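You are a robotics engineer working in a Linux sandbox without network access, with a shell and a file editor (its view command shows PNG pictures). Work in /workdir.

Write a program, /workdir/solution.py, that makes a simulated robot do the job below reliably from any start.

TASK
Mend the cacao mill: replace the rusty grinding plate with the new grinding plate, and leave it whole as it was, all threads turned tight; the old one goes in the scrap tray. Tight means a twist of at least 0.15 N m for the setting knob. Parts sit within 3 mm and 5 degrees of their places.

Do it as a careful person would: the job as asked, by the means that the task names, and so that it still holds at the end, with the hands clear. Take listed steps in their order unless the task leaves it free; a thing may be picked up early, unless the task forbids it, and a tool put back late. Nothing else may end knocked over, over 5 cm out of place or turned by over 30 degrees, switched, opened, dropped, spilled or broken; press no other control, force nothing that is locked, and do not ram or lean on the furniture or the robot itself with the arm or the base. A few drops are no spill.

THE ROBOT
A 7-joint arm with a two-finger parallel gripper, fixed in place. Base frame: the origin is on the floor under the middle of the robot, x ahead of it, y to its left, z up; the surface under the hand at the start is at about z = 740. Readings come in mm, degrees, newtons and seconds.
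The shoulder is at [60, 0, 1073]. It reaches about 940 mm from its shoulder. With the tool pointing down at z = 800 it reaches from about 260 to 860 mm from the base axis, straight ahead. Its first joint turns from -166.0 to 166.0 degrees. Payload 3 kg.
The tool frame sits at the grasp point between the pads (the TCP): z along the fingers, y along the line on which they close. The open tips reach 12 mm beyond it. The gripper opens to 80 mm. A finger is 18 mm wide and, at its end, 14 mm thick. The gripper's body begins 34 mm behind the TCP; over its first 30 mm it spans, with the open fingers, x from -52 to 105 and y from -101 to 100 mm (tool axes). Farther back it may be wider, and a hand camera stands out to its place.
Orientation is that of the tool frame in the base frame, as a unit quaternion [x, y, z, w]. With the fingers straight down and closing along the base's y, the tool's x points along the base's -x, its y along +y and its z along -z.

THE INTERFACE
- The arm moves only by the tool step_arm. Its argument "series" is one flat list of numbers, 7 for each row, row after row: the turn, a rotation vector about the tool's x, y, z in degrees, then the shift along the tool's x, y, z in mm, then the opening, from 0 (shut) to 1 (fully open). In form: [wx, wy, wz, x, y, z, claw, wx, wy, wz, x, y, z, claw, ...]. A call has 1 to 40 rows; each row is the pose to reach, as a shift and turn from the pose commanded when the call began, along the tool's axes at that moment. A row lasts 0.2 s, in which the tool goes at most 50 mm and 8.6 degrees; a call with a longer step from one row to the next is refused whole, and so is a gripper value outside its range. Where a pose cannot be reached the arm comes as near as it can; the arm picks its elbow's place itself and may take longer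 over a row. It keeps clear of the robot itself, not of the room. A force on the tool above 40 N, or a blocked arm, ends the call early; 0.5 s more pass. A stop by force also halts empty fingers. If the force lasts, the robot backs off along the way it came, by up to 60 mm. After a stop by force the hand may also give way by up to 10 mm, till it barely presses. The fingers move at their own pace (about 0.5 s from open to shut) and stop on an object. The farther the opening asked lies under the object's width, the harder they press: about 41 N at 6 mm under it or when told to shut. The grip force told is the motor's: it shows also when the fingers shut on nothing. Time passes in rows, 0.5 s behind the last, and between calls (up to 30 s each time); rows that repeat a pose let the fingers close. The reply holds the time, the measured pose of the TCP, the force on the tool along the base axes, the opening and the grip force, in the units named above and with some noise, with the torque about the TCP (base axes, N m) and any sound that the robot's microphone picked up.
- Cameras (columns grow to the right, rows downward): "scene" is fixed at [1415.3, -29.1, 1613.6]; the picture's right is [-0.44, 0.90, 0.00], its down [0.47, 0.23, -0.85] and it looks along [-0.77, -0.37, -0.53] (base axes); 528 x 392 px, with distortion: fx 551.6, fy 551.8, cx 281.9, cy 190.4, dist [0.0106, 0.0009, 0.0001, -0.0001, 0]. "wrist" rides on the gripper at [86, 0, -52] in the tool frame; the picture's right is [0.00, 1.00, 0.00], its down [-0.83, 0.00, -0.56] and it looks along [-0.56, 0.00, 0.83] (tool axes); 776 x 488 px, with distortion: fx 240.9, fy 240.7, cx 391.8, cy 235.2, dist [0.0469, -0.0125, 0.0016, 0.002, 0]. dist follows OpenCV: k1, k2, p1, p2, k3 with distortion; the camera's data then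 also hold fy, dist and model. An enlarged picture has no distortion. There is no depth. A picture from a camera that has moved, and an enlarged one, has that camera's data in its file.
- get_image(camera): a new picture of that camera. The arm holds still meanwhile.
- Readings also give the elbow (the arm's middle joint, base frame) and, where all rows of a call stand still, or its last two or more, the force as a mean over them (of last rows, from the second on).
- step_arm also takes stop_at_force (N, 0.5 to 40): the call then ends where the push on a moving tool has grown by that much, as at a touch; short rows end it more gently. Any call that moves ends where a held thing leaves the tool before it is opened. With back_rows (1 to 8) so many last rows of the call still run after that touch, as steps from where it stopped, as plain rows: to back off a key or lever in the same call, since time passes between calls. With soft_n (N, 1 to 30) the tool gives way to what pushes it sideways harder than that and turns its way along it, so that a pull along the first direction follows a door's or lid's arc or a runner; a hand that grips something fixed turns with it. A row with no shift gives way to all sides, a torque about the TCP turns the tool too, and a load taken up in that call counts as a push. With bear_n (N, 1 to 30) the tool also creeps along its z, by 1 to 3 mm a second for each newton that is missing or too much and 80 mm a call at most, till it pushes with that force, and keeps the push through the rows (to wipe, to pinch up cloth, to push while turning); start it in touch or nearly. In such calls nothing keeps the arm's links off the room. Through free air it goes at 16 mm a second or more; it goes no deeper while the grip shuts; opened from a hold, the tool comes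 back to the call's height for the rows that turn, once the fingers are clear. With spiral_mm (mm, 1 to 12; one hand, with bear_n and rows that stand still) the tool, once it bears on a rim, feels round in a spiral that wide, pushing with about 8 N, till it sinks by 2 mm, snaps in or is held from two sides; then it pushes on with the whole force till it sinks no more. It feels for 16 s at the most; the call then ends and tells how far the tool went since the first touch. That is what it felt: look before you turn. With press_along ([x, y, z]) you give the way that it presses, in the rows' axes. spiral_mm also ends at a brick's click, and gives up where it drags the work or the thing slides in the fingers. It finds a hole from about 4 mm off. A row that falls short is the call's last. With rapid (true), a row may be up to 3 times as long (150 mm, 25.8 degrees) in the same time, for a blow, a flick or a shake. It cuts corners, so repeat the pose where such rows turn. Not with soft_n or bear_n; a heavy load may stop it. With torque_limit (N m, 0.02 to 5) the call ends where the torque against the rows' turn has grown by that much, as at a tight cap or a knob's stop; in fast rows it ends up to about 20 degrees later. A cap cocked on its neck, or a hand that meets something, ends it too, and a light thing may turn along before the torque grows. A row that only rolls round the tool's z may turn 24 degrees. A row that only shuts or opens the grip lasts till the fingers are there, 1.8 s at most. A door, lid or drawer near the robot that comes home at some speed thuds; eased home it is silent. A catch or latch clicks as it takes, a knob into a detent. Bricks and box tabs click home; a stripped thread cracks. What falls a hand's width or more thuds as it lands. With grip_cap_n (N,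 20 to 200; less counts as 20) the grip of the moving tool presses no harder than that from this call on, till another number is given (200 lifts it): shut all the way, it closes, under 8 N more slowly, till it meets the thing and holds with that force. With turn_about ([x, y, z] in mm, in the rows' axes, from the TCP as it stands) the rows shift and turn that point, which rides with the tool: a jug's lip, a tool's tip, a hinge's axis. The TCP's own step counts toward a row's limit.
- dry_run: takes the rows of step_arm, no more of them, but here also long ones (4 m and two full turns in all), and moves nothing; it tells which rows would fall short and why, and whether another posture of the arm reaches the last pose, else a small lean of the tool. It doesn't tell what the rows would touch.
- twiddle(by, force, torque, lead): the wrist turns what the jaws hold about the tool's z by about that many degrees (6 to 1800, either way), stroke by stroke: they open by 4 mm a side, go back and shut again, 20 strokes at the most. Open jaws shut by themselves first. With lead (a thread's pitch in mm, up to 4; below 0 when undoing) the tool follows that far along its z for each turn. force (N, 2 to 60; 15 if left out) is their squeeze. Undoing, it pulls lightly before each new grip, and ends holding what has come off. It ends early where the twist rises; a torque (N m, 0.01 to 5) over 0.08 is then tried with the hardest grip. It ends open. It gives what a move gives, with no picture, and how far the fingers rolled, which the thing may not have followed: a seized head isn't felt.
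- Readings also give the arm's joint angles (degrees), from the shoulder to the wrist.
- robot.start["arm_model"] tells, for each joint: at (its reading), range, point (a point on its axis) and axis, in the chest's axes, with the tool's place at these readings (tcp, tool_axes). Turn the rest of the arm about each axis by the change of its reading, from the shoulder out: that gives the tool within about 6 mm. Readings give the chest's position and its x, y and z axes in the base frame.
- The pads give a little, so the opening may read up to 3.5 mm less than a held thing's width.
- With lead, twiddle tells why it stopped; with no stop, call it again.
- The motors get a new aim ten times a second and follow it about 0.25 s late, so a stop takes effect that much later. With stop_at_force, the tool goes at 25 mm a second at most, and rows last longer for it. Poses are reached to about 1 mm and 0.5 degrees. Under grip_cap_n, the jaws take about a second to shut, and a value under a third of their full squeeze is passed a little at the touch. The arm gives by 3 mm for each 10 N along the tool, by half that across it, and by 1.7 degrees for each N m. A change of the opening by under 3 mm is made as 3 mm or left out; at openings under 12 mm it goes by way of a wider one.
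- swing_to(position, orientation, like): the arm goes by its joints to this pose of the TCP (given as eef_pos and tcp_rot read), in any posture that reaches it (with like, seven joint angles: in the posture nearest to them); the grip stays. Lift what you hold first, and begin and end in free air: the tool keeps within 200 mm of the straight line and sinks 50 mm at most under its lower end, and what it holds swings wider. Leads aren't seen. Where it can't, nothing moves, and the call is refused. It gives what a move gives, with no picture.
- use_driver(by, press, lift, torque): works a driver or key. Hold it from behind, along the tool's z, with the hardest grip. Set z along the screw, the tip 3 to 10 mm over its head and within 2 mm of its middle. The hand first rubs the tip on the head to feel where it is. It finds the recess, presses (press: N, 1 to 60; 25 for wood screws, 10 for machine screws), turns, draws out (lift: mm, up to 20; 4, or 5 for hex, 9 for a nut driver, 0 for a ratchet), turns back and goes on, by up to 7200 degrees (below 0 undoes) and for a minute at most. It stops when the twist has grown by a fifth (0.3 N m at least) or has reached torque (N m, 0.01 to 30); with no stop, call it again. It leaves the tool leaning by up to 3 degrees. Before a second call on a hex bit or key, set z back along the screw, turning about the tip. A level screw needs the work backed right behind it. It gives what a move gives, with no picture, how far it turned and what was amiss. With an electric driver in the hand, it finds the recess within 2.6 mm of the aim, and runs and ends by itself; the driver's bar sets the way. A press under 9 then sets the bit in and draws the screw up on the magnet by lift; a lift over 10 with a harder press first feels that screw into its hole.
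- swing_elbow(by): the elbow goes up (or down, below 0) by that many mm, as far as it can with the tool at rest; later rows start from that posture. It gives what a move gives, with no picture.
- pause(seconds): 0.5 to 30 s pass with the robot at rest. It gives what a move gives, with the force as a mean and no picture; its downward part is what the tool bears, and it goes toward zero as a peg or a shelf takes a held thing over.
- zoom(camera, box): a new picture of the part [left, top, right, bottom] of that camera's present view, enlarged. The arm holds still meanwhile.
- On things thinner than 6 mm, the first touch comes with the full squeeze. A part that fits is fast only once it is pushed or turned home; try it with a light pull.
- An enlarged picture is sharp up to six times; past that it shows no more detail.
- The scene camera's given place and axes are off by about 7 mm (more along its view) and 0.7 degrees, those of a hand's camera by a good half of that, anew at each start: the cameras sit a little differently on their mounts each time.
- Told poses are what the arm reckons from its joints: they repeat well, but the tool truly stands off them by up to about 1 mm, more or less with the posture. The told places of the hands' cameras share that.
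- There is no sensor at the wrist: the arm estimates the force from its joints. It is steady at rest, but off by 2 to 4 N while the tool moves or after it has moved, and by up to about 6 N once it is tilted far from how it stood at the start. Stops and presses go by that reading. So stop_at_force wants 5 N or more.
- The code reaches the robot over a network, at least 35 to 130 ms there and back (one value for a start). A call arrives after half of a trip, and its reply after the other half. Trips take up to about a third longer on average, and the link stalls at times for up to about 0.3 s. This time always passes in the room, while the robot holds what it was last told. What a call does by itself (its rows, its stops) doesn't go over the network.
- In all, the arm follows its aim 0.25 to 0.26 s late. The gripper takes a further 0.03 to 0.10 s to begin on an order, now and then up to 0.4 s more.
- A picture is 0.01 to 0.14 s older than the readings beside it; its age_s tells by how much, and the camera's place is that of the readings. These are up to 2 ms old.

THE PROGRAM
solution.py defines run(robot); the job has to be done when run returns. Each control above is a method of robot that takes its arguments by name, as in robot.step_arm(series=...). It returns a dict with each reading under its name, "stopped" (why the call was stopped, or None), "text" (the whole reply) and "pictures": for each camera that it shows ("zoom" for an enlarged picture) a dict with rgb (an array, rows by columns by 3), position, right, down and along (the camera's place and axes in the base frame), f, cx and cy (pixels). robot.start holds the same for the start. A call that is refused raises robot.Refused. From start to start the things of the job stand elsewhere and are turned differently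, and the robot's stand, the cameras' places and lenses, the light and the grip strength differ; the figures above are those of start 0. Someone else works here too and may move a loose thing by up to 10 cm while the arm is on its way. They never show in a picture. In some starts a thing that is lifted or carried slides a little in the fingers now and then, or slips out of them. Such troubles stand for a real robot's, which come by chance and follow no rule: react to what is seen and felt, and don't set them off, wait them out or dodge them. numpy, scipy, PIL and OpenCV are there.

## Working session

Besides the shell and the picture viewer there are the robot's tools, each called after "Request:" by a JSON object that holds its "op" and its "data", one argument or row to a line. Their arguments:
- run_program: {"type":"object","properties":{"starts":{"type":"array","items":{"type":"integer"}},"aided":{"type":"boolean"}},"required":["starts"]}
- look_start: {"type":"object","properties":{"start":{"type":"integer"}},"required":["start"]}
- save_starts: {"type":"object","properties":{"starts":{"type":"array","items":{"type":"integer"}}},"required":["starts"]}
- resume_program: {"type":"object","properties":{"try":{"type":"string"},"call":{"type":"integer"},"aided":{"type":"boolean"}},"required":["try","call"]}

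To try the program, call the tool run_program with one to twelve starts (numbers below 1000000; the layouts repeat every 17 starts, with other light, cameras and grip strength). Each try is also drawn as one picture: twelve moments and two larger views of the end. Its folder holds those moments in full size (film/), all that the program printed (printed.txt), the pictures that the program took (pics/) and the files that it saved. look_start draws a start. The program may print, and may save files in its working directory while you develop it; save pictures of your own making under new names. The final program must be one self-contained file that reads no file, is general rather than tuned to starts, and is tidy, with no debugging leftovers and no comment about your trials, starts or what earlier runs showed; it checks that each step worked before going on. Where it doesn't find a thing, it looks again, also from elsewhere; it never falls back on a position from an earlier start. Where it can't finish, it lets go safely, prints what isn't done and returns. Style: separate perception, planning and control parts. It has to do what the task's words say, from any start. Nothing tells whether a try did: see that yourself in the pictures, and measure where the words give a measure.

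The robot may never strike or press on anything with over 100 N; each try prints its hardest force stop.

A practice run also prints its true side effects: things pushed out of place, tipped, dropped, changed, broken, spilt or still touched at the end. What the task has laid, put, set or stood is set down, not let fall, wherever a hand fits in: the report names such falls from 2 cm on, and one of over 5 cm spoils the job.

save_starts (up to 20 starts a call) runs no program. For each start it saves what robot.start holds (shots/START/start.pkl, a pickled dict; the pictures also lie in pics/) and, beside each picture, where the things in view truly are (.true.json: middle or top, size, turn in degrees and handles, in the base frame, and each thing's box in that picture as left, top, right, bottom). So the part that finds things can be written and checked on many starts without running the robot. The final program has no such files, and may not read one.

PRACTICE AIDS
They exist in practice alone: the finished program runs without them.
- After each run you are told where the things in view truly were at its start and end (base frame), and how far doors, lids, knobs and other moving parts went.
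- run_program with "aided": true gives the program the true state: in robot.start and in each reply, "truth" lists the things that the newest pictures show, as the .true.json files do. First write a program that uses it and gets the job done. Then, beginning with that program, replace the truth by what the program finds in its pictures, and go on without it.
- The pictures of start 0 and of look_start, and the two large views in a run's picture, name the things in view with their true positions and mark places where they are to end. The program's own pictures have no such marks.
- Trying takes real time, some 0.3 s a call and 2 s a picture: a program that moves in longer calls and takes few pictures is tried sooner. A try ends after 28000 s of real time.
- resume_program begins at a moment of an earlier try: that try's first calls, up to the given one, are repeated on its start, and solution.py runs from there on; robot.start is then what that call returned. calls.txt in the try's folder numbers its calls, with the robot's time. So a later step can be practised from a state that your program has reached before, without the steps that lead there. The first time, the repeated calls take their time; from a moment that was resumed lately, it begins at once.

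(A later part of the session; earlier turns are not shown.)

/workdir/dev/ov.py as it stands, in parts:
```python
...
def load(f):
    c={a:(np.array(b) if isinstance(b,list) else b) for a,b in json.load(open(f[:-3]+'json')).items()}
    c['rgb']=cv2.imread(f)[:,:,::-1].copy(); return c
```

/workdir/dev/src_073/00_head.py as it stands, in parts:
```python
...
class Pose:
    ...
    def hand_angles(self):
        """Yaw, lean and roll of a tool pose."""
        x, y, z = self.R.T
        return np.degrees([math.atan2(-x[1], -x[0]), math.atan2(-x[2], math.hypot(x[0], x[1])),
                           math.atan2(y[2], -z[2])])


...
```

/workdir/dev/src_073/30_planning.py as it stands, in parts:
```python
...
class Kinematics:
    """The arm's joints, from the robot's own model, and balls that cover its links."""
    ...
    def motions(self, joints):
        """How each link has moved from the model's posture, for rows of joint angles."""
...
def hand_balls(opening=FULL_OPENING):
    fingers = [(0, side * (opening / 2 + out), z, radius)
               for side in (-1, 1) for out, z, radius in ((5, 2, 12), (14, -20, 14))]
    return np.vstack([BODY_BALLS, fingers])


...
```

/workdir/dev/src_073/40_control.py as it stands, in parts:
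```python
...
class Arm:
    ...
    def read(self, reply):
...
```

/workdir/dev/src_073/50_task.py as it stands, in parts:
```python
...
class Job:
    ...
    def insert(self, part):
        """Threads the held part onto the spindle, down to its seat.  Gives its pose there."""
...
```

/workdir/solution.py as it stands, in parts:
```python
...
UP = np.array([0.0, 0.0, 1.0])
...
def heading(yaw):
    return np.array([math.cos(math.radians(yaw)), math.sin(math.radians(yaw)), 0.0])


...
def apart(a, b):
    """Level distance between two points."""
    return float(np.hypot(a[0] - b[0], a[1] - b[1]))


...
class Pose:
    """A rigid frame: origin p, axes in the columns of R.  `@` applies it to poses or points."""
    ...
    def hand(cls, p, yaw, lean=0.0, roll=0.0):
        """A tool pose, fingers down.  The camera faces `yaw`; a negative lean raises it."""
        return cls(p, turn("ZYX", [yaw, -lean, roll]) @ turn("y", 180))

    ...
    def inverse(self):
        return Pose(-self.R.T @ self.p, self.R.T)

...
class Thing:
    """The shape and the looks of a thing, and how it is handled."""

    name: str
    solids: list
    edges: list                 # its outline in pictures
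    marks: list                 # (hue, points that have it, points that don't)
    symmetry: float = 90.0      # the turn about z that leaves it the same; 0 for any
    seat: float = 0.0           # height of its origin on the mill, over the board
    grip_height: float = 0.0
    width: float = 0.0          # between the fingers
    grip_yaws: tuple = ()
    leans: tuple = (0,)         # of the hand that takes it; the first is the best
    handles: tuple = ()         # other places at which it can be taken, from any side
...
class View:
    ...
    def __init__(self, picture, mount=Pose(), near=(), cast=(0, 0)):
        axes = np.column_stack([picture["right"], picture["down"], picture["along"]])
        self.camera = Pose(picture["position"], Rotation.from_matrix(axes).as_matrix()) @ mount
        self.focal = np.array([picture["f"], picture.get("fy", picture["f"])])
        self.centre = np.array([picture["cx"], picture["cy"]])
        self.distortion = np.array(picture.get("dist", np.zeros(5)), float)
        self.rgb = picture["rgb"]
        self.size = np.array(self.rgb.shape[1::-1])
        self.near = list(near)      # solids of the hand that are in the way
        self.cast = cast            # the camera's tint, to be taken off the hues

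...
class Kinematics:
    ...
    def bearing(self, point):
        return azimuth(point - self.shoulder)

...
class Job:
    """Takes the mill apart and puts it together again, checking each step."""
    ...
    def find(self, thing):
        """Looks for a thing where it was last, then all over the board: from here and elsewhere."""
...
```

View /tmp/m.png

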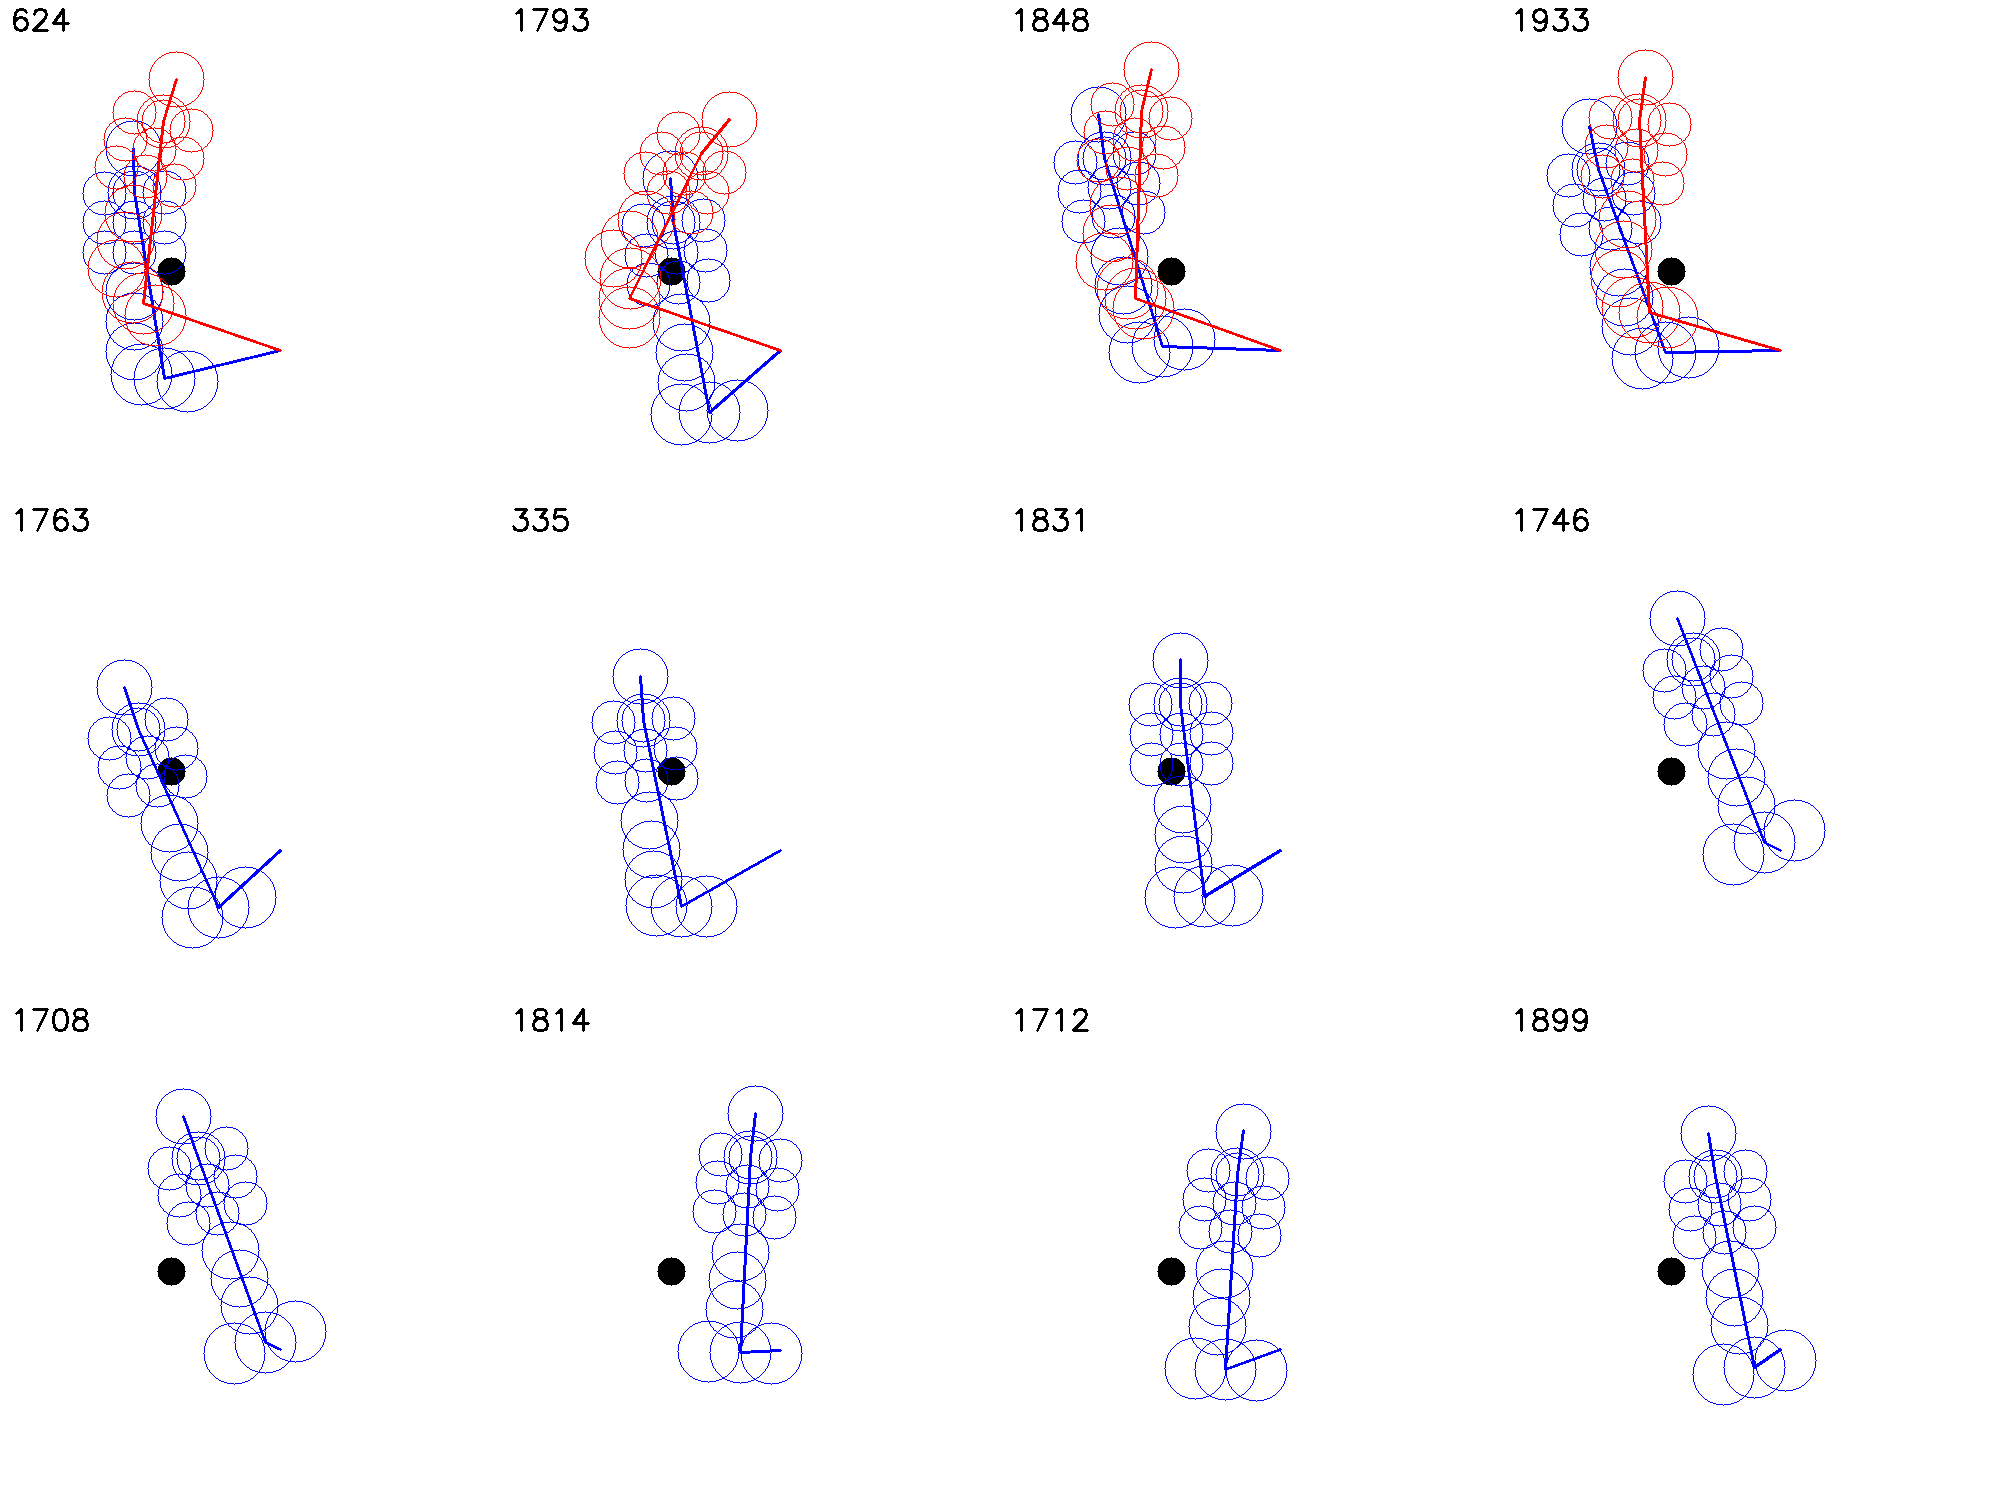

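```bash
cd /workdir; python - <<'E'
import pickle,numpy as np,cv2,glob
ims=[]
for n in (1776,1763,1848,1831,624,1):
    st=pickle.load(open(f'shots/{n}/start.pkl','rb')); p=st['pictures']['scene']; h,w=p['rgb'].shape[:2]
    s=660/w
    def pr(x):
        d=np.array(x,float)-p['position']; z=d@p['along']
        return (s*(p['cx']+p['f']*(d@p['right'])/z), s*(p['cy']+p['f']*(d@p['down'])/z), z)
    im=cv2.resize(p['rgb'][:,:,::-1].copy(),None,fx=s,fy=s,interpolation=cv2.INTER_CUBIC); im=cv2.convertScaleAbs(im,alpha=1.5)
    for z in range(800,1800,100):
        u,v,d=pr((-157,157,z))
        if d>0: cv2.circle(im,(int(u),int(v)),2,(0,255,0),-1); cv2.putText(im,str(z),(int(u)+(8 if u<400 else -50),int(v)),0,.5,(0,255,0),1)
    im=cv2.copyMakeBorder(im,0,max(0,500-im.shape[0]),0,0,0)[:500,:660]
    cv2.putText(im,str(n),(300,30),0,1,(0,255,255),2); ims.append(im)
cv2.imwrite('/tmp/m.png',np.vstack([np.hstack(ims[k:k+3]) for k in (0,3)]))
E
cat dev/src/*.py > solution.py; cat >> solution.py <<'E'

np.set_printoptions(suppress=True, precision=0, linewidth=200)
def run(robot):
    job = Job(robot); arm = job.arm; kin = job.kinematics
    p0 = arm.pose; b0 = kin.bearing(p0.p); r0 = apart(p0.p, kin.shoulder); base = kin.shoulder * (1, 1, 0)
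    def path(r, z, lean, n=10):
        a = np.r_[b0, r0, p0.p[2], 0, 0]; b = np.r_[b0, r, z, b0 - 60, lean]; c = np.r_[60, r, z, 30, lean]; d = np.r_[60, 480, 1150, 60, 0]
        pts = [u + (v - u) * (k + 1) / n for u, v in ((a, b), (b, c), (c, d)) for k in range(n)]
        return [Pose.hand(base + q[1] * heading(q[0]) + q[2] * UP, q[3], q[4]) for q in pts]
    for r in (300, 450, 600):
        for z in (1250, 1350, 1450, 1550):
            rows = []
            for pose in path(r, z, 0):
                ch = p0.inverse() @ pose; rows += [*Rotation.from_matrix(ch.R).as_rotvec(degrees=True), *ch.p, 1]
            try: t = robot.dry_run(series=[float(v) for v in rows])['text']
            except robot.Refused as e: t = 'REFUSED %s' % e
            print(r, z, t[:20], t[t.find('('):][:110], t.count(','))
E
```

```text
(no output)
```

View /tmp/m.png

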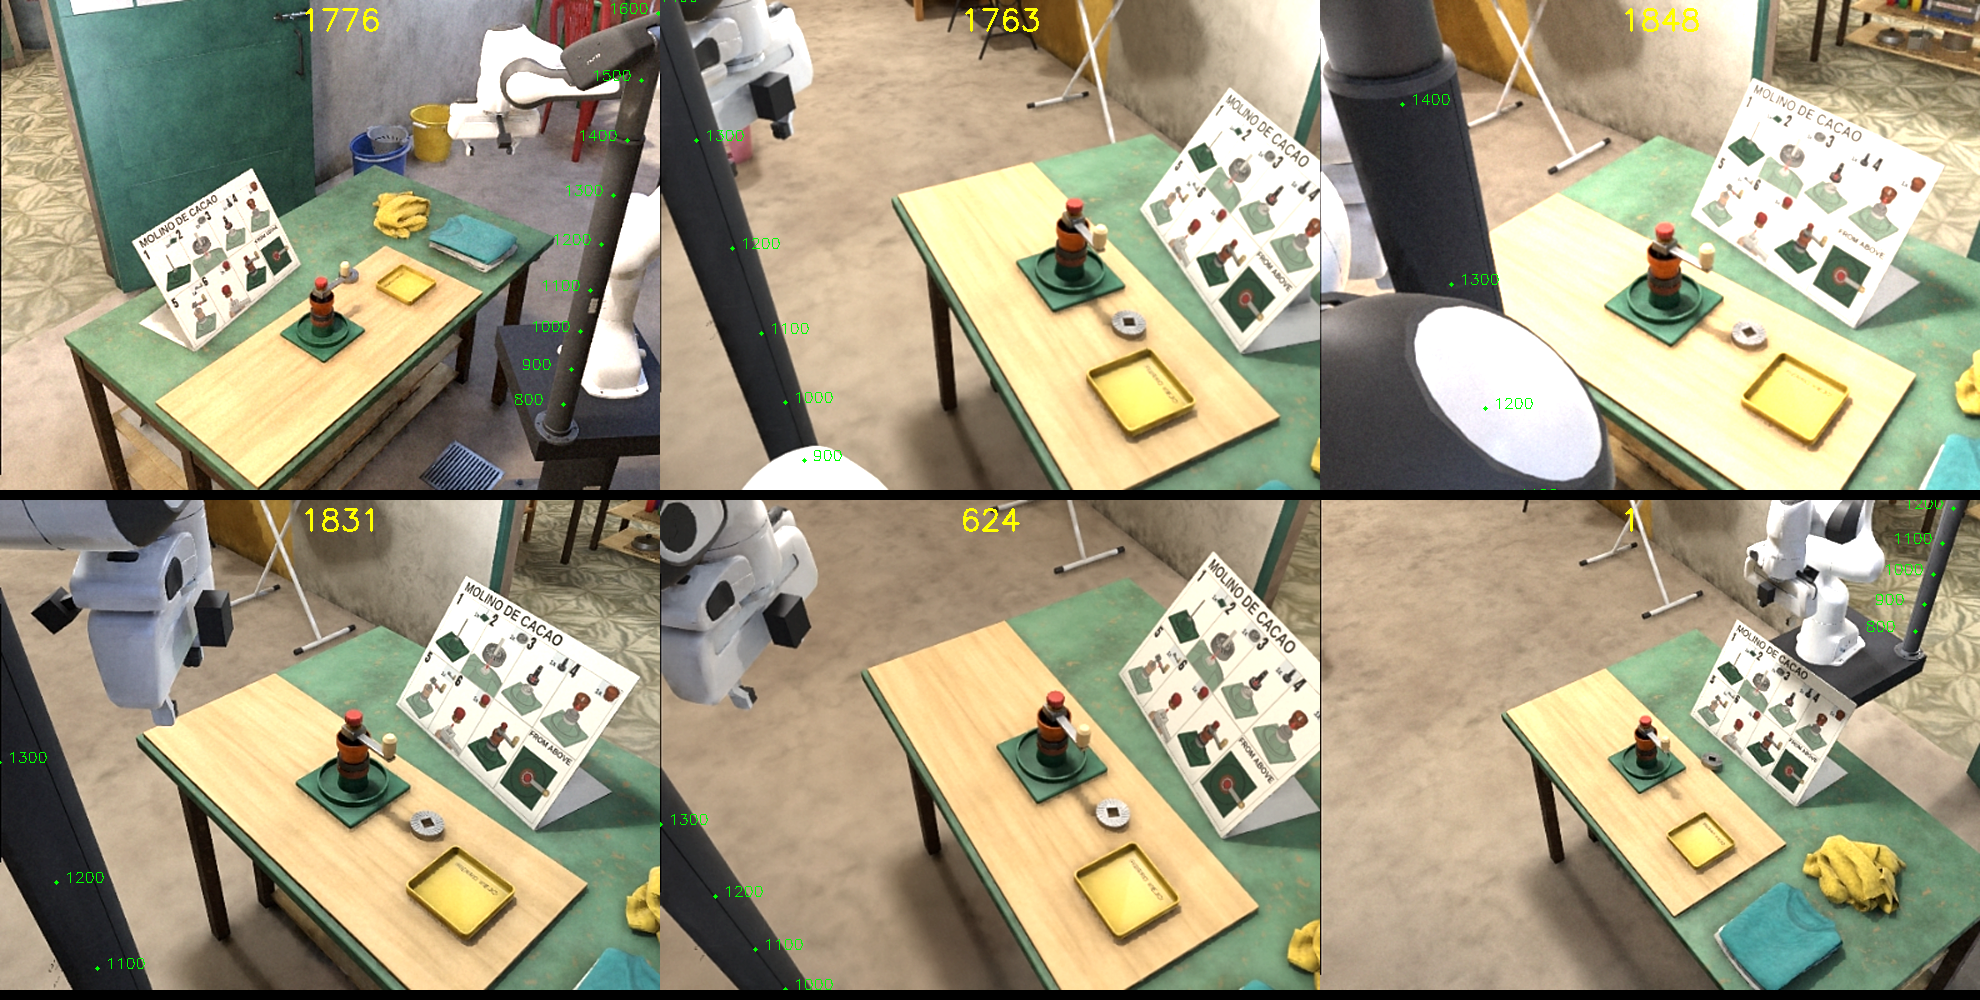

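Request:
{"op": "run_program", "data": {
  "starts": [624,1793]
}}

```text
start 624: the program ran to its end; ended at 1 s after 12 calls; force stops 0; side effects: none; picture: runs/077_start624/film.png
truly, at the start (base frame, mm): grinding plate middle [136.0, 629.0, 760.0], turned 111.0 degrees; mill runner middle [8.0, 723.0, 851.0], turned -45.0 degrees; copper hopper middle [8.0, 723.0, 850.0], turned -45.0 degrees; mill crank middle [37.0, 694.0, 898.0], turned -45.0 degrees; setting knob middle [8.0, 723.0, 905.0], turned -45.0 degrees; rusty grinding plate middle [8.0, 723.0, 806.0], turned -45.0 degrees; scrap top [178.0, 496.0, 756.0], turned -45.0 degrees
truly, at the end (base frame, mm): grinding plate middle [136.0, 629.0, 760.0], turned 111.0 degrees; mill runner middle [8.0, 723.0, 851.0], turned -45.0 degrees; copper hopper middle [8.0, 723.0, 850.0], turned -45.0 degrees; mill crank middle [37.0, 694.0, 898.0], turned -45.0 degrees; setting knob middle [8.0, 723.0, 905.0], turned -45.0 degrees; rusty grinding plate middle [8.0, 723.0, 806.0], turned -45.0 degrees; scrap top [178.0, 496.0, 756.0], turned -45.0 degrees
300 1250 would fall short: ro (row 6: the arm would meet the robot's body; short by 10.0 mm and 3.0 degrees; another posture of the arm reac 24
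300 1350 would fall short: ro (row 4: the arm would meet the robot's body; short by 25.0 mm and 7.0 degrees; another posture of the arm reac 26
300 1450 would fall short: ro (row 3: the arm would meet the robot's body; short by 26.0 mm and 6.0 degrees; another posture of the arm reac 27
300 1550 would fall short: ro (row 2: the arm would meet the robot's body; short by 14.0 mm and 2.0 degrees; another posture of the arm reac 28
450 1250 would fall short: ro (row 13: the arm would meet the robot's body; short by 22.0 mm and 2.0 degrees; another posture of the arm rea 17
450 1350 would fall short: ro (row 5: the arm would meet the robot's body; short by 10.0 mm and 4.0 degrees; another posture of the arm reac 25
450 1450 would fall short: ro (row 3: the arm would meet the robot's body; short by 5.0 mm and 1.0 degrees; another posture of the arm reach 27
450 1550 would fall short: ro (row 3: the arm would meet the robot's body; short by 32.0 mm and 6.0 degrees; another posture of the arm reac 27
600 1250 would fall short: ro (row 11: the arm would meet the robot's body; short by 19.0 mm and 1.0 degrees; another posture of the arm rea 19
600 1350 would fall short: ro (row 8: the arm would meet the robot's body; short by 18.0 mm and 7.0 degrees; another posture of the arm reac 22
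600 1450 would fall short: ro (row 6: the arm would meet the robot's body; short by 27.0 mm and 7.0 degrees; another posture of the arm reac 24
600 1550 would fall short: ro (row 5: the arm would meet the robot's body; short by 36.0 mm and 7.0 degrees; another posture of the arm reac 25

start 1793: the program ran to its end; ended at 2 s after 12 calls; force stops 0; side effects: none; picture: runs/077_start1793/film.png
truly, at the start (base frame, mm): grinding plate middle [370.0, 575.0, 760.0], turned 169.0 degrees; mill runner middle [150.0, 652.0, 851.0], turned -45.0 degrees; copper hopper middle [150.0, 652.0, 850.0], turned -45.0 degrees; mill crank middle [178.0, 624.0, 898.0], turned -45.0 degrees; setting knob middle [150.0, 652.0, 905.0], turned -45.0 degrees; rusty grinding plate middle [150.0, 652.0, 806.0], turned -45.0 degrees; scrap top [320.0, 426.0, 756.0], turned -45.0 degrees
truly, at the end (base frame, mm): grinding plate middle [370.0, 575.0, 760.0], turned 169.0 degrees; mill runner middle [150.0, 652.0, 851.0], turned -45.0 degrees; copper hopper middle [150.0, 652.0, 850.0], turned -45.0 degrees; mill crank middle [178.0, 624.0, 898.0], turned -45.0 degrees; setting knob middle [150.0, 652.0, 905.0], turned -45.0 degrees; rusty grinding plate middle [150.0, 652.0, 806.0], turned -45.0 degrees; scrap top [320.0, 426.0, 756.0], turned -45.0 degrees
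300 1250 would fall short: ro (row 3: the arm would meet the robot's body; short by 12.0 mm and 6.0 degrees; another posture of the arm reac 27
300 1350 would fall short: ro (row 2: the arm would meet the robot's body; short by 9.0 mm and 3.0 degrees; another posture of the arm reach 28
300 1450 would fall short: ro (row 2: the arm would meet the robot's body; short by 27.0 mm and 6.0 degrees; another posture of the arm reac 28
300 1550 would fall short: ro (row 1: the arm would meet the robot's body; short by 20.0 mm and 3.0 degrees; another posture of the arm reac 29
450 1250 would fall short: ro (row 9: the arm would meet the robot's body; short by 3.0 mm and 3.0 degrees; another posture of the arm reach 20
450 1350 would fall short: ro (row 3: the arm would meet the robot's body; short by 15.0 mm and 6.0 degrees; another posture of the arm reac 27
450 1450 would fall short: ro (row 1: the arm would meet the robot's body; short by 9.0 mm and 2.0 degrees; another posture of the arm reach 29
450 1550 would fall short: ro (row 1: the arm would meet the robot's body; short by 19.0 mm and 3.0 degrees; another posture of the arm reac 29
600 1250 would fall short: ro (row 11: the arm would meet the robot's body; short by 53.0 mm and 3.0 degrees; another posture of the arm rea 19
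600 1350 would fall short: ro (row 8: the arm would meet the robot's body; short by 15.0 mm and 4.0 degrees; another posture of the arm reac 22
600 1450 would fall short: ro (row 2: the arm would meet the robot's body; short by 18.0 mm and 4.0 degrees; another posture of the arm reac 28
600 1550 would fall short: ro (row 1: the arm would meet the robot's body; short by 19.0 mm and 3.0 degrees; another posture of the arm reac 29
```

```bash
cd /workdir; cat > /tmp/esc.py <<'E'
import sys,pickle,numpy as np,cv2
sys.dont_write_bytecode=True; sys.path.insert(0,'/workdir/dev'); import solution_073 as S
np.set_printoptions(precision=0,suppress=True,linewidth=200)
M=np.array([-157,157])
def model(k,side):
    elbow,wrist,fl=k.points[3],k.points[5],k.points[6]; hinge,fa,pitch,spin=k.axes[3:]
    b=[(3,elbow+s*hinge,62) for s in (-65,0,65)]+[(4,wrist-d*fa,58) for d in (240,280,320)]+[(4,wrist-180*fa+side*50*pitch,45)]
    b+=[(4,wrist-d*fa+side*85*pitch,30) for d in (140,110,80,50)]+[(4,wrist+side*65*pitch,58),(5,wrist,50)]+[(5,fl-d*spin,50) for d in (0,50,100,130)]
    b+=[(6,k.tool@x[:3],x[3]) for x in S.hand_balls()]
    b+=[(2,k.points[0]+t*(elbow-k.points[0]),62) for t in (.4,.6,.8)]
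    return b
def gaps(k,b,q):
    L=k.motions(q); c=np.stack([L[i][0]@p+L[i][1] for i,p,r in b],1); r=np.array([x[2] for x in b])
    g=np.hypot(*(c[...,:2]-M).transpose(2,0,1))-r-27
    return g.min(1),c
def tool(k,q):
    R,p=k.motions(np.array([q],float))[-1]; return S.Pose(p[0],R[0])@k.tool
if __name__=='__main__':
  W=[[50,-45,90,100,45,85,0],[75,-55,65,100,50,110,0],[85,-60,0,105,0,135,0],[70,-20,0,120,0,80,0]]
  for n in (624,1793,1848,1933,1763,335,1831,1746,1708,1899):
    st=pickle.load(open(f'shots/{n}/start.pkl','rb')); k=S.Kinematics(st)
    q0=np.array(st['joint angles'])
    print(n,[gaps(k,model(k,s),q0[None])[0] for s in (1,-1)],end=' ')
    b=model(k,max((1,-1),key=lambda s:gaps(k,model(k,s),q0[None])[0][0]))
    print(gaps(k,b,np.linspace(q0,W[0],10))[0])
    if n==1831:
      for a,c in zip(W,W[1:]):
        qs=np.linspace(a,c,10); g,cc=gaps(k,b,qs); T=[tool(k,q) for q in qs]
        print('   ',g,T[0].p,T[0].hand_angles,T[-1].p,T[-1].hand_angles,'dev',max(np.linalg.norm(t.p-(T[0].p+(T[-1].p-T[0].p)*i/9)) for i,t in enumerate(T)),'z',cc[...,2].min(),cc[...,2].max(),'r',np.hypot(cc[...,0],cc[...,1]).max())
E
python /tmp/esc.py
```

```text
624 [array([24.]), array([-40.])] [ 24.  37.  51.  66.  81.  96. 112. 128. 144. 154.]
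1793 [array([17.]), array([21.])] [ 21.  10. -21. -50. -30.  -0.  26.  52.  77. 102.]
1848 [array([14.]), array([10.])] [ 14.  27.  42.  57.  74.  91. 108. 126. 143. 154.]
1933 [array([18.]), array([-0.])] [ 18.  32.  47.  63.  79.  95. 111. 128. 144. 154.]
1763 [array([30.]), array([-8.])] [ 30.  43.  60.  81.  97. 109. 122. 135. 148. 154.]
335 [array([39.]), array([-22.])] [ 39.  54.  72.  83.  95. 107. 120. 133. 147. 154.]
1831 [array([-18.]), array([12.])] [ 12.  -7. -18. -38. -38. -11.  18.  46.  74. 102.]
    [102. 107. 113. 119. 126. 134. 140. 147. 153. 160.] [-508.  186. 1097.] [133.  -2.  -0.] [-448.    1. 1212.] [142.  -6.   0.] dev 11.389145802696298 z 1094.3000124850776 1440.724717928992 r 588.2428267978541
    [160. 124.  88.  41. -12.  -8. -14.  25.  51. 104.] [-448.    1. 1212.] [142.  -6.   0.] [  66.   68. 1425.] [85. -0. -0.] dev 89.70547015511514 z 1156.9181128977439 1657.8176125639473 r 511.47427702248257
    [104.  93. 104. 131. 168. 187. 175. 163. 145. 130.] [  66.   68. 1425.] [85. -0. -0.] [ 214.  423. 1206.] [70. -0. -0.] dev 56.397187072328045 z 1164.7525700097108 1655.3348953120162 r 518.2549666012944
1746 [array([-1.]), array([39.])] [ 39.  22.  14.  -0. -18. -42. -13.  28.  67. 102.]
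1708 [array([5.]), array([45.])] [ 45.  28.  18.   4. -15. -43. -14.  28.  67. 102.]
1899 [array([-5.]), array([43.])] [ 43.  25.  15.  -3. -21. -46. -16.  25.  64. 102.]
```

```bash
cd /workdir; cat > /tmp/esc2.py <<'E'
import sys; sys.path.insert(0,'/tmp')
from esc import *
ends={624:[-3.1,-66.,69.7,96.3,62.6,105.7,39.1],1793:[-7.1,-85.3,52.9,115.,67.6,120.8,12.2],1848:[-4.9,-73.6,73.2,94.1,71.8,105.,15.3],1933:[1.4,-57.3,80.5,94.3,56.8,95.7,18.6]}
ims=[]
for n in (624,1793,1848,1933,1763,335,1831,1746,1708,1899,1865,1725):
    st=pickle.load(open(f'shots/{n}/start.pkl','rb')); k=S.Kinematics(st)
    q0=np.array(st['joint angles']); b=model(k,1)
    print(n,q0,gaps(k,b,np.linspace(q0,[50,-45,90,100,45,85,0],10))[0], gaps(k,b,np.array([ends[n]]))[0] if n in ends else '')
    im=np.full((500,500,3),255,np.uint8); P=lambda p:(int(380+p[0]/1.5),int(370-p[1]/1.5))
    cv2.circle(im,P(M),18,(0,0,0),-1)
    for c,(i,_,r) in zip(gaps(k,b,q0[None])[1][0],b): cv2.circle(im,P(c),int(r/1.5),(255,0,0) if i<6 else (0,150,0),1)
    cv2.putText(im,str(n),(400,30),0,1,(0,0,0),2); ims.append(im)
cv2.imwrite('/tmp/m.png',np.vstack([np.hstack(ims[k:k+4]) for k in (0,4,8)]))
E
python /tmp/esc2.py
```

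```text
624 [ 32. -52.  63. 108.  45.  99.  90.] [ 24.  37.  51.  66.  81.  96. 112. 128. 144. 154.] [-6.]
1793 [ 59. -44.  45. 125.  29.  90.  95.] [ 17.  22.  34.  55.  81.  99. 114. 129. 145. 154.] [-11.]
1848 [ 18. -45.  88. 103.  45.  82.  98.] [ 14.  27.  42.  57.  74.  91. 108. 126. 143. 154.] [-14.]
1933 [ 22. -44.  84.  99.  44.  88. 102.] [ 18.  32.  47.  63.  79.  95. 111. 128. 144. 154.] [3.]
1763 [ 66. -38.  52. 122.  29.  85. 108.] [ 30.  43.  60.  81.  97. 109. 122. 135. 148. 154.] 
335 [ 47. -51.  55. 118.  40.  96.  94.] [ 39.  54.  72.  83.  95. 107. 120. 133. 147. 154.] 
1831 [ 52. -41.  48. 122.  29.  89.  91.] [-18.   6.  33.  48.  65.  83. 102. 121. 141. 154.] 
1746 [ 89. -11.  23. 115.   4.  75. 110.] [ -1. -36. -46. -12.  29.  56.  83. 111. 137. 154.] 
1708 [ 89. -11.  21. 113.   4.  78. 109.] [  5. -30. -44. -13.  28.  57.  83. 111. 137. 154.] 
1899 [ 75. -21.  30. 129.  11.  70.  99.] [ -5. -36. -41. -10.  30.  53.  79. 107. 134. 154.] 
1865 [ 80. -16.  28. 128.   8.  67. 104.] [ -3. -36. -48. -16.  24.  50.  77. 106. 134. 154.] 
1725 [ 84. -13.  26. 120.   6.  72. 107.] [  1. -34. -49. -16.  26.  52.  79. 108. 135. 154.] 
```

View /tmp/m.png

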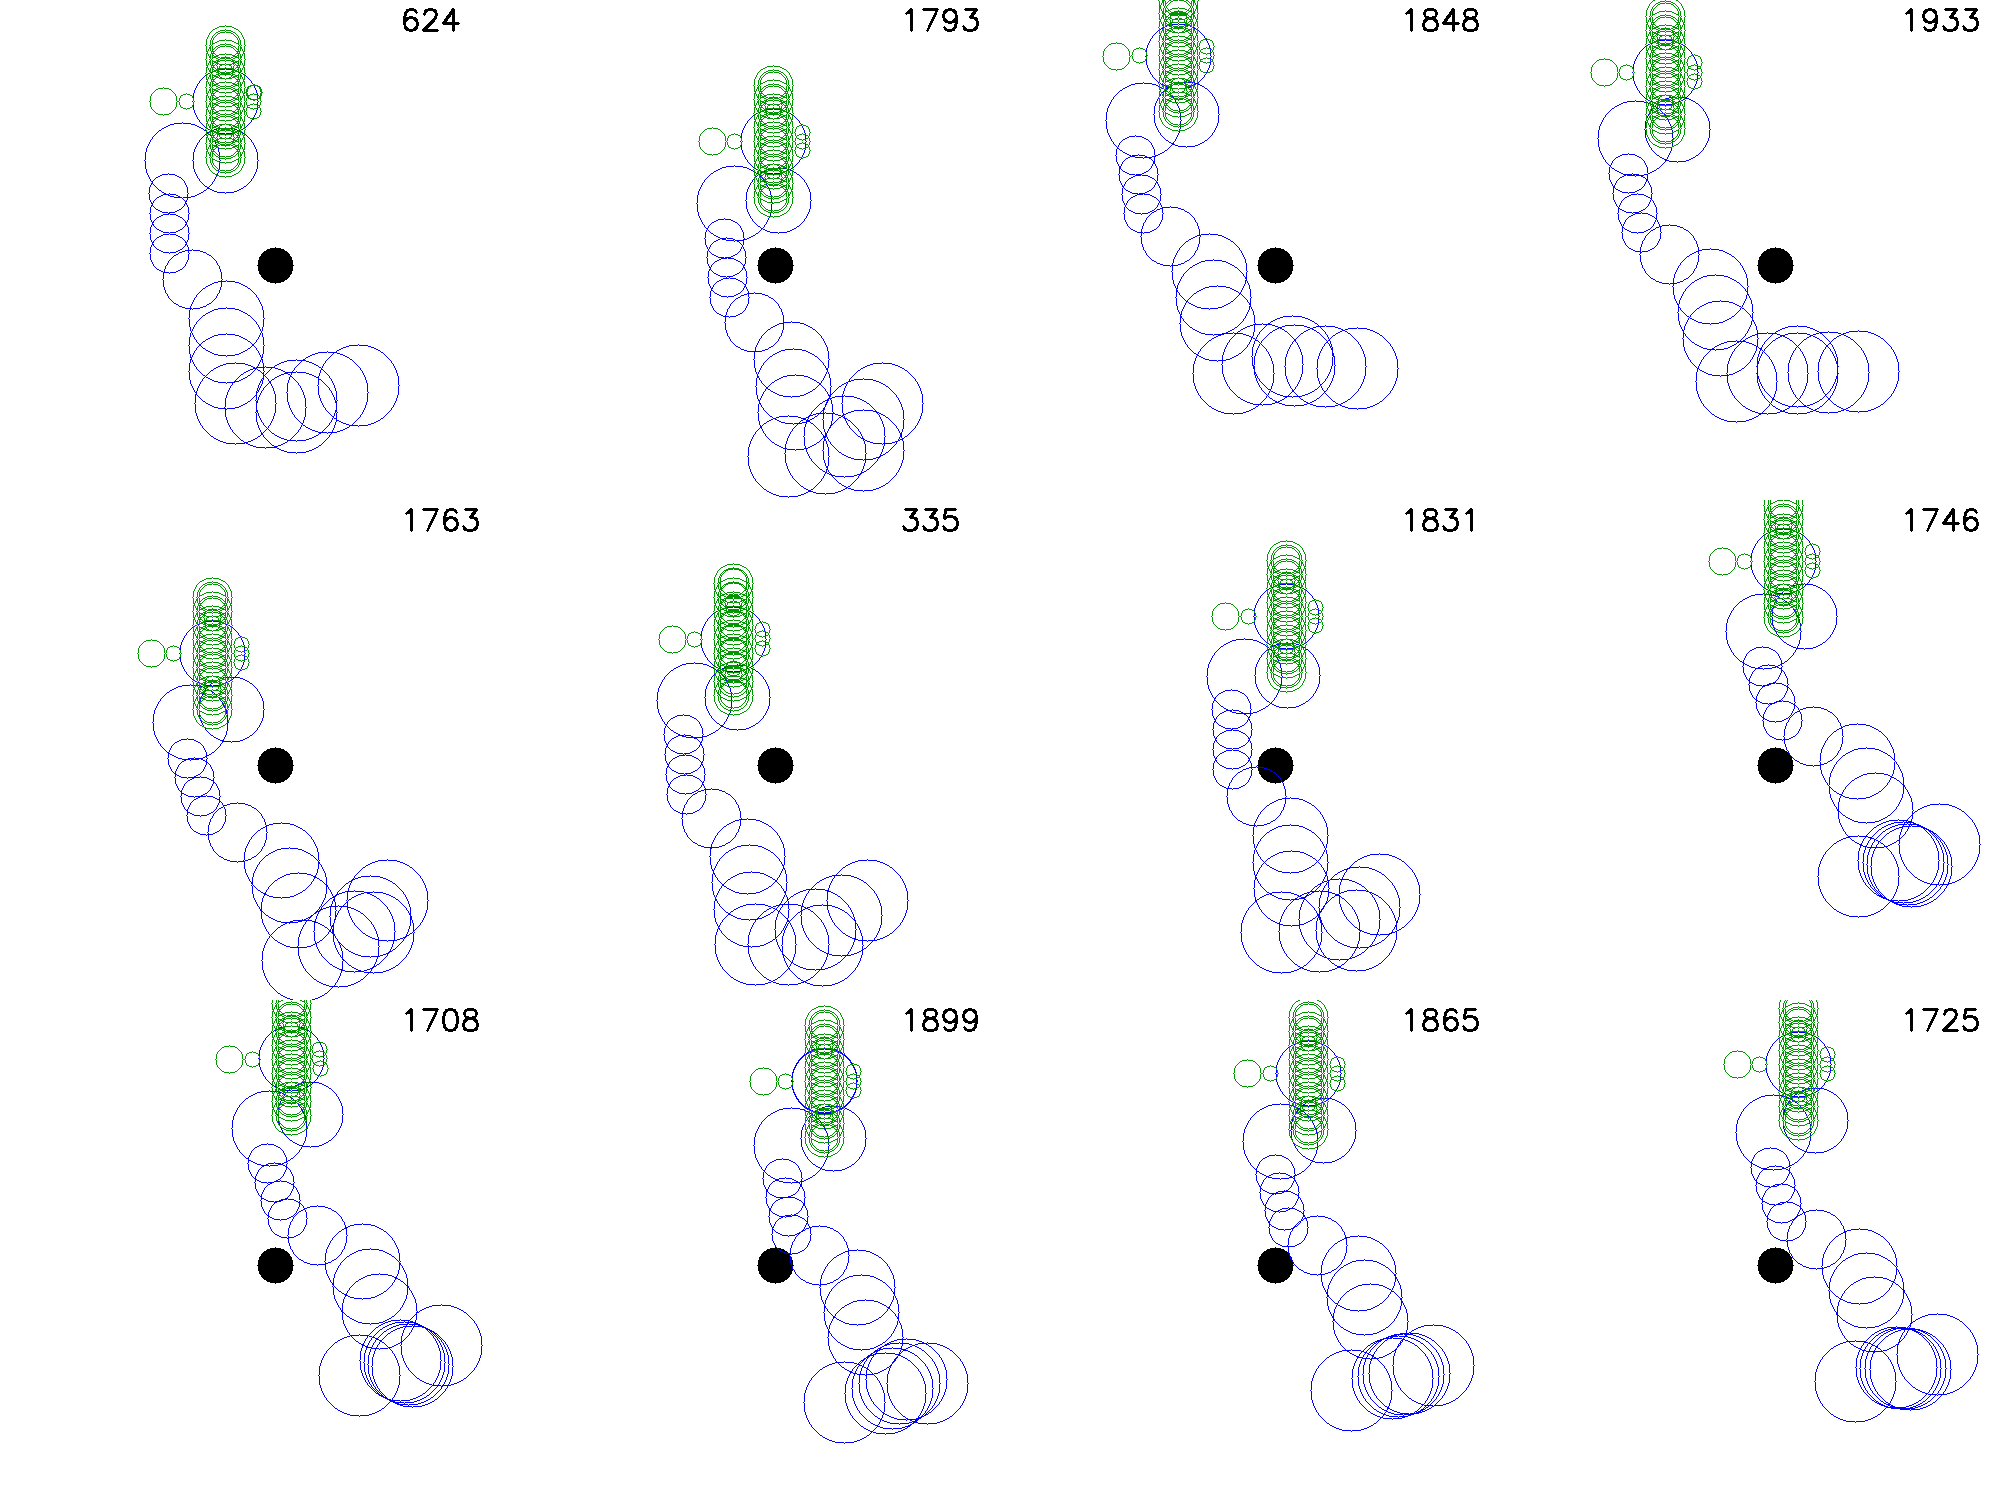

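```bash
cd /workdir; cat > /tmp/esc3.py <<'E'
import sys; sys.path.insert(0,'/tmp')
from esc import *
from scipy.optimize import minimize
st=pickle.load(open('shots/624/start.pkl','rb')); k=S.Kinematics(st); b=model(k,1)
b=[x for x in b if x[0]!=6]+[(6,k.tool@x[:3],x[3]) for x in [(0,-75,-70,35),(0,75,-70,35),(0,0,-70,40),(92,0,-66,25),(0,45,0,15),(0,-45,0,15)]]
link=np.array([x[0] for x in b]); r=np.array([x[2] for x in b])
starts=np.array([pickle.load(open(f'shots/{n}/start.pkl','rb'))['joint angles'] for n in (624,1793,1848,1933,1763,335,1831)])
END=np.array([70,-20,0,120,0,80,0.])
def look(q):
    g,c=gaps(k,b,q)
    head=np.hypot(np.maximum(np.hypot(*(c[...,:2]-M).transpose(2,0,1))-120,0),np.maximum(1480-c[...,2],0))-r
    hand=c[:,link>=5]; up=c[:,link==2]; sh=k.points[0]
    own=np.minimum((np.linalg.norm(hand[:,:,None]-up[:,None],axis=-1)-r[link>=5][:,None]-62).min((1,2)),(np.linalg.norm(hand-sh,axis=-1)-r[link>=5]-110).min(1))
    return g,head.min(1),own,(np.hypot(c[...,0],c[...,1])+r).max(1),(c[:,link>=4,2]-r[link>=4]).min(1),(c[...,2]+r).max(1)
def path(W): 
    W=np.vstack([W,END]); return np.vstack([np.linspace(a,c,9) for a,c in zip(W,W[1:])])
def cost(x):
    W=x.reshape(-1,7); g,h,own,rad,lo,hi=look(path(W)); ex=lambda v:(np.maximum(v,0)**2).sum()
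    c=ex(90-g)+ex(80-h)+ex(80-own)+0.15*ex(rad-470)+ex(1140-lo)+0.1*ex(hi-1620)
    g2=look(np.vstack([np.linspace(s,W[0],6)[1:] for s in starts]))[0].reshape(len(starts),-1)
    c+=3*ex(np.linspace(25,90,5)-g2)+30*(ex(k.low+20-W)+ex(W-k.high+20))+0.1*(np.diff(np.vstack([starts.mean(0),W,END]),axis=0)**2).sum()
    return c
x=np.array([[65,-45,70,110,40,90,30],[100,-65,50,110,40,120,0],[80,-65,0,115,0,130,0]],float).ravel()
x=minimize(cost,x,method='L-BFGS-B',options=dict(maxiter=120,eps=1e-3)).x
W=np.round(x.reshape(-1,7)/5)*5; print(W,cost(W.ravel()))
for n,v in zip('mast head own rad lo hi'.split(),look(path(W))): print(n,v)
for s in starts: print(look(np.linspace(s,W[0],8))[0],look(np.linspace(s,W[0],8))[1])
for q in W: t=tool(k,q); print(t.p,t.hand_angles)
E
time python /tmp/esc3.py
```

```text
[[ 80. -30.  70.  80.  25. 130.  75.]
 [105. -80.  25. 110.  10. 160.  50.]
 [ 75. -75. -30. 130.  -0. 135.  25.]] 3775.4472393857855
mast [178. 174. 173. 178. 175. 179. 188. 203. 227. 227. 188. 159. 145. 151. 173. 205. 243. 251. 251. 243. 235. 226. 203. 180. 167. 154. 130.]
head [ 92.  96.  94.  96.  95.  95. 103. 120. 138. 138.  97.  76.  79.  81. 102. 135. 175. 219. 219. 206. 176. 141. 110.  87.  74.  73.  67.]
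own [241. 227. 210. 194. 178. 163. 150. 138. 127. 127. 130. 134. 135. 136. 138. 129. 120. 112. 112. 128. 150. 177. 207. 220. 236. 255. 275.]
rad [503. 488. 465. 443. 426. 406. 386. 394. 413. 413. 401. 390. 381. 380. 381. 381. 382. 382. 382. 364. 348. 362. 385. 415. 450. 487. 524.]
lo [1295. 1289. 1289. 1294. 1300. 1305. 1282. 1258. 1232. 1232. 1244. 1254. 1262. 1266. 1268. 1267. 1263. 1242. 1242. 1256. 1265. 1269. 1267. 1258. 1242. 1220. 1191.]
hi [1604. 1594. 1591. 1591. 1593. 1596. 1597. 1595. 1590. 1590. 1609. 1621. 1624. 1625. 1618. 1604. 1583. 1556. 1556. 1570. 1578. 1578. 1570. 1555. 1539. 1527. 1526.]
[ 24.  51.  78. 104. 120. 138. 158. 178.] [37. 21. 14. 19. 38. 61. 76. 92.]
[ 17.  15.  30.  57.  85. 116. 148. 178.] [ 11.  -6. -19. -30.   2.  39.  73.  92.]
[ 14.  35.  61.  89. 117. 142. 165. 178.] [75. 61. 44. 37. 42. 56. 74. 92.]
[ 18.  41.  68.  95. 121. 145. 166. 178.] [61. 44. 32. 31. 41. 57. 74. 92.]
[ 30.  43.  63.  89. 117. 138. 158. 178.] [14. 12. -2.  1. 24. 54. 74. 92.]
[ 39.  49.  68.  90. 111. 134. 157. 178.] [18.  3. -7.  3. 28. 57. 78. 92.]
[-18.  17.  43.  59.  81. 111. 144. 178.] [  6.  -3. -20. -29.  -2.  34.  67.  92.]
[-370.   -7. 1327.] [ 80.  -1. -22.]
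[ -37. -164. 1329.] [ 67.   6. -23.]
[ 179.   -5. 1273.] [ 49. -22.  23.]
real	0m5.126s
user	0m8.610s
sys	0m0.052s
```

```bash
cd /workdir; python - <<'E'
s=open('/tmp/esc3.py').read()
s=s.replace("g2=look(np.vstack([np.linspace(s,W[0],6)[1:] for s in starts]))[0].reshape(len(starts),-1)","g2,h2=[v.reshape(len(starts),-1) for v in look(np.vstack([np.linspace(s,W[0],6)[1:] for s in starts]))[:2]]; c+=3*ex(np.linspace(20,70,5)-h2)")
s=s.replace("ex(rad-470)","ex(rad-490)").replace("    return c\n","    c+=2*sum((tool(k,q).hand_angles[1:]**2).sum() for q in W)\n    return c\n")
open('/tmp/esc3.py','w').write(s)
E
python /tmp/esc3.py
```

```text
[[ 85. -40.  70. 110.  35.  95.  20.]
 [125. -80.  15. 120.  20. 140.   0.]
 [ 75. -75. -30. 130. -25. 120.  -5.]] 4852.744488009032
mast [174. 150. 127. 109. 101. 108. 130. 165. 206. 206. 181. 170. 157. 167. 200. 246. 257. 251. 251. 243. 235. 226. 201. 180. 167. 154. 130.]
head [138. 123. 109. 102.  85.  75.  76.  95. 120. 120.  88.  78.  82.  93. 127. 172. 205. 240. 240. 206. 171. 138. 109.  87.  75.  73.  67.]
own [294. 281. 263. 246. 230. 211. 189. 169. 152. 152. 147. 145. 146. 145. 140. 138. 141. 146. 146. 165. 186. 209. 218. 230. 243. 258. 275.]
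rad [534. 501. 464. 424. 381. 360. 373. 391. 413. 413. 402. 398. 396. 394. 391. 388. 385. 397. 397. 390. 389. 395. 411. 433. 461. 492. 524.]
lo [1142. 1165. 1193. 1222. 1250. 1274. 1284. 1267. 1247. 1247. 1254. 1260. 1264. 1266. 1266. 1265. 1262. 1239. 1239. 1261. 1276. 1283. 1279. 1268. 1249. 1223. 1191.]
hi [1453. 1463. 1491. 1520. 1548. 1573. 1593. 1605. 1610. 1610. 1620. 1624. 1622. 1615. 1602. 1585. 1563. 1537. 1537. 1558. 1572. 1577. 1575. 1564. 1545. 1527. 1526.]
[ 24.  52.  80.  96. 104. 120. 144. 174.] [ 37.  36.  41.  50.  65.  86. 112. 138.]
[ 17.  11.  21.  44.  66.  96. 132. 174.] [ 11.  15.  24.  30.  44.  69. 103. 138.]
[ 14.  36.  65.  96. 127. 150. 159. 174.] [ 75.  73.  73.  76.  86. 101. 119. 138.]
[ 18.  43.  72. 102. 131. 149. 159. 174.] [ 61.  58.  58.  67.  81.  99. 119. 138.]
[ 30.  37.  54.  78.  93. 115. 142. 174.] [ 14.  24.  37.  48.  63.  85. 111. 138.]
[ 39.  43.  57.  71.  87. 110. 139. 174.] [ 18.  24.  31.  42.  59.  83. 110. 138.]
[-18.  18.  36.  51.  71.  97. 132. 174.] [  6.   9.  17.  30.  43.  67. 101. 138.]
[-430.   32. 1160.] [127.  -7.  -5.]
[ -30. -111. 1331.] [143.  -2.  -1.]
[ 288.   -4. 1259.] [58. -1.  7.]
```

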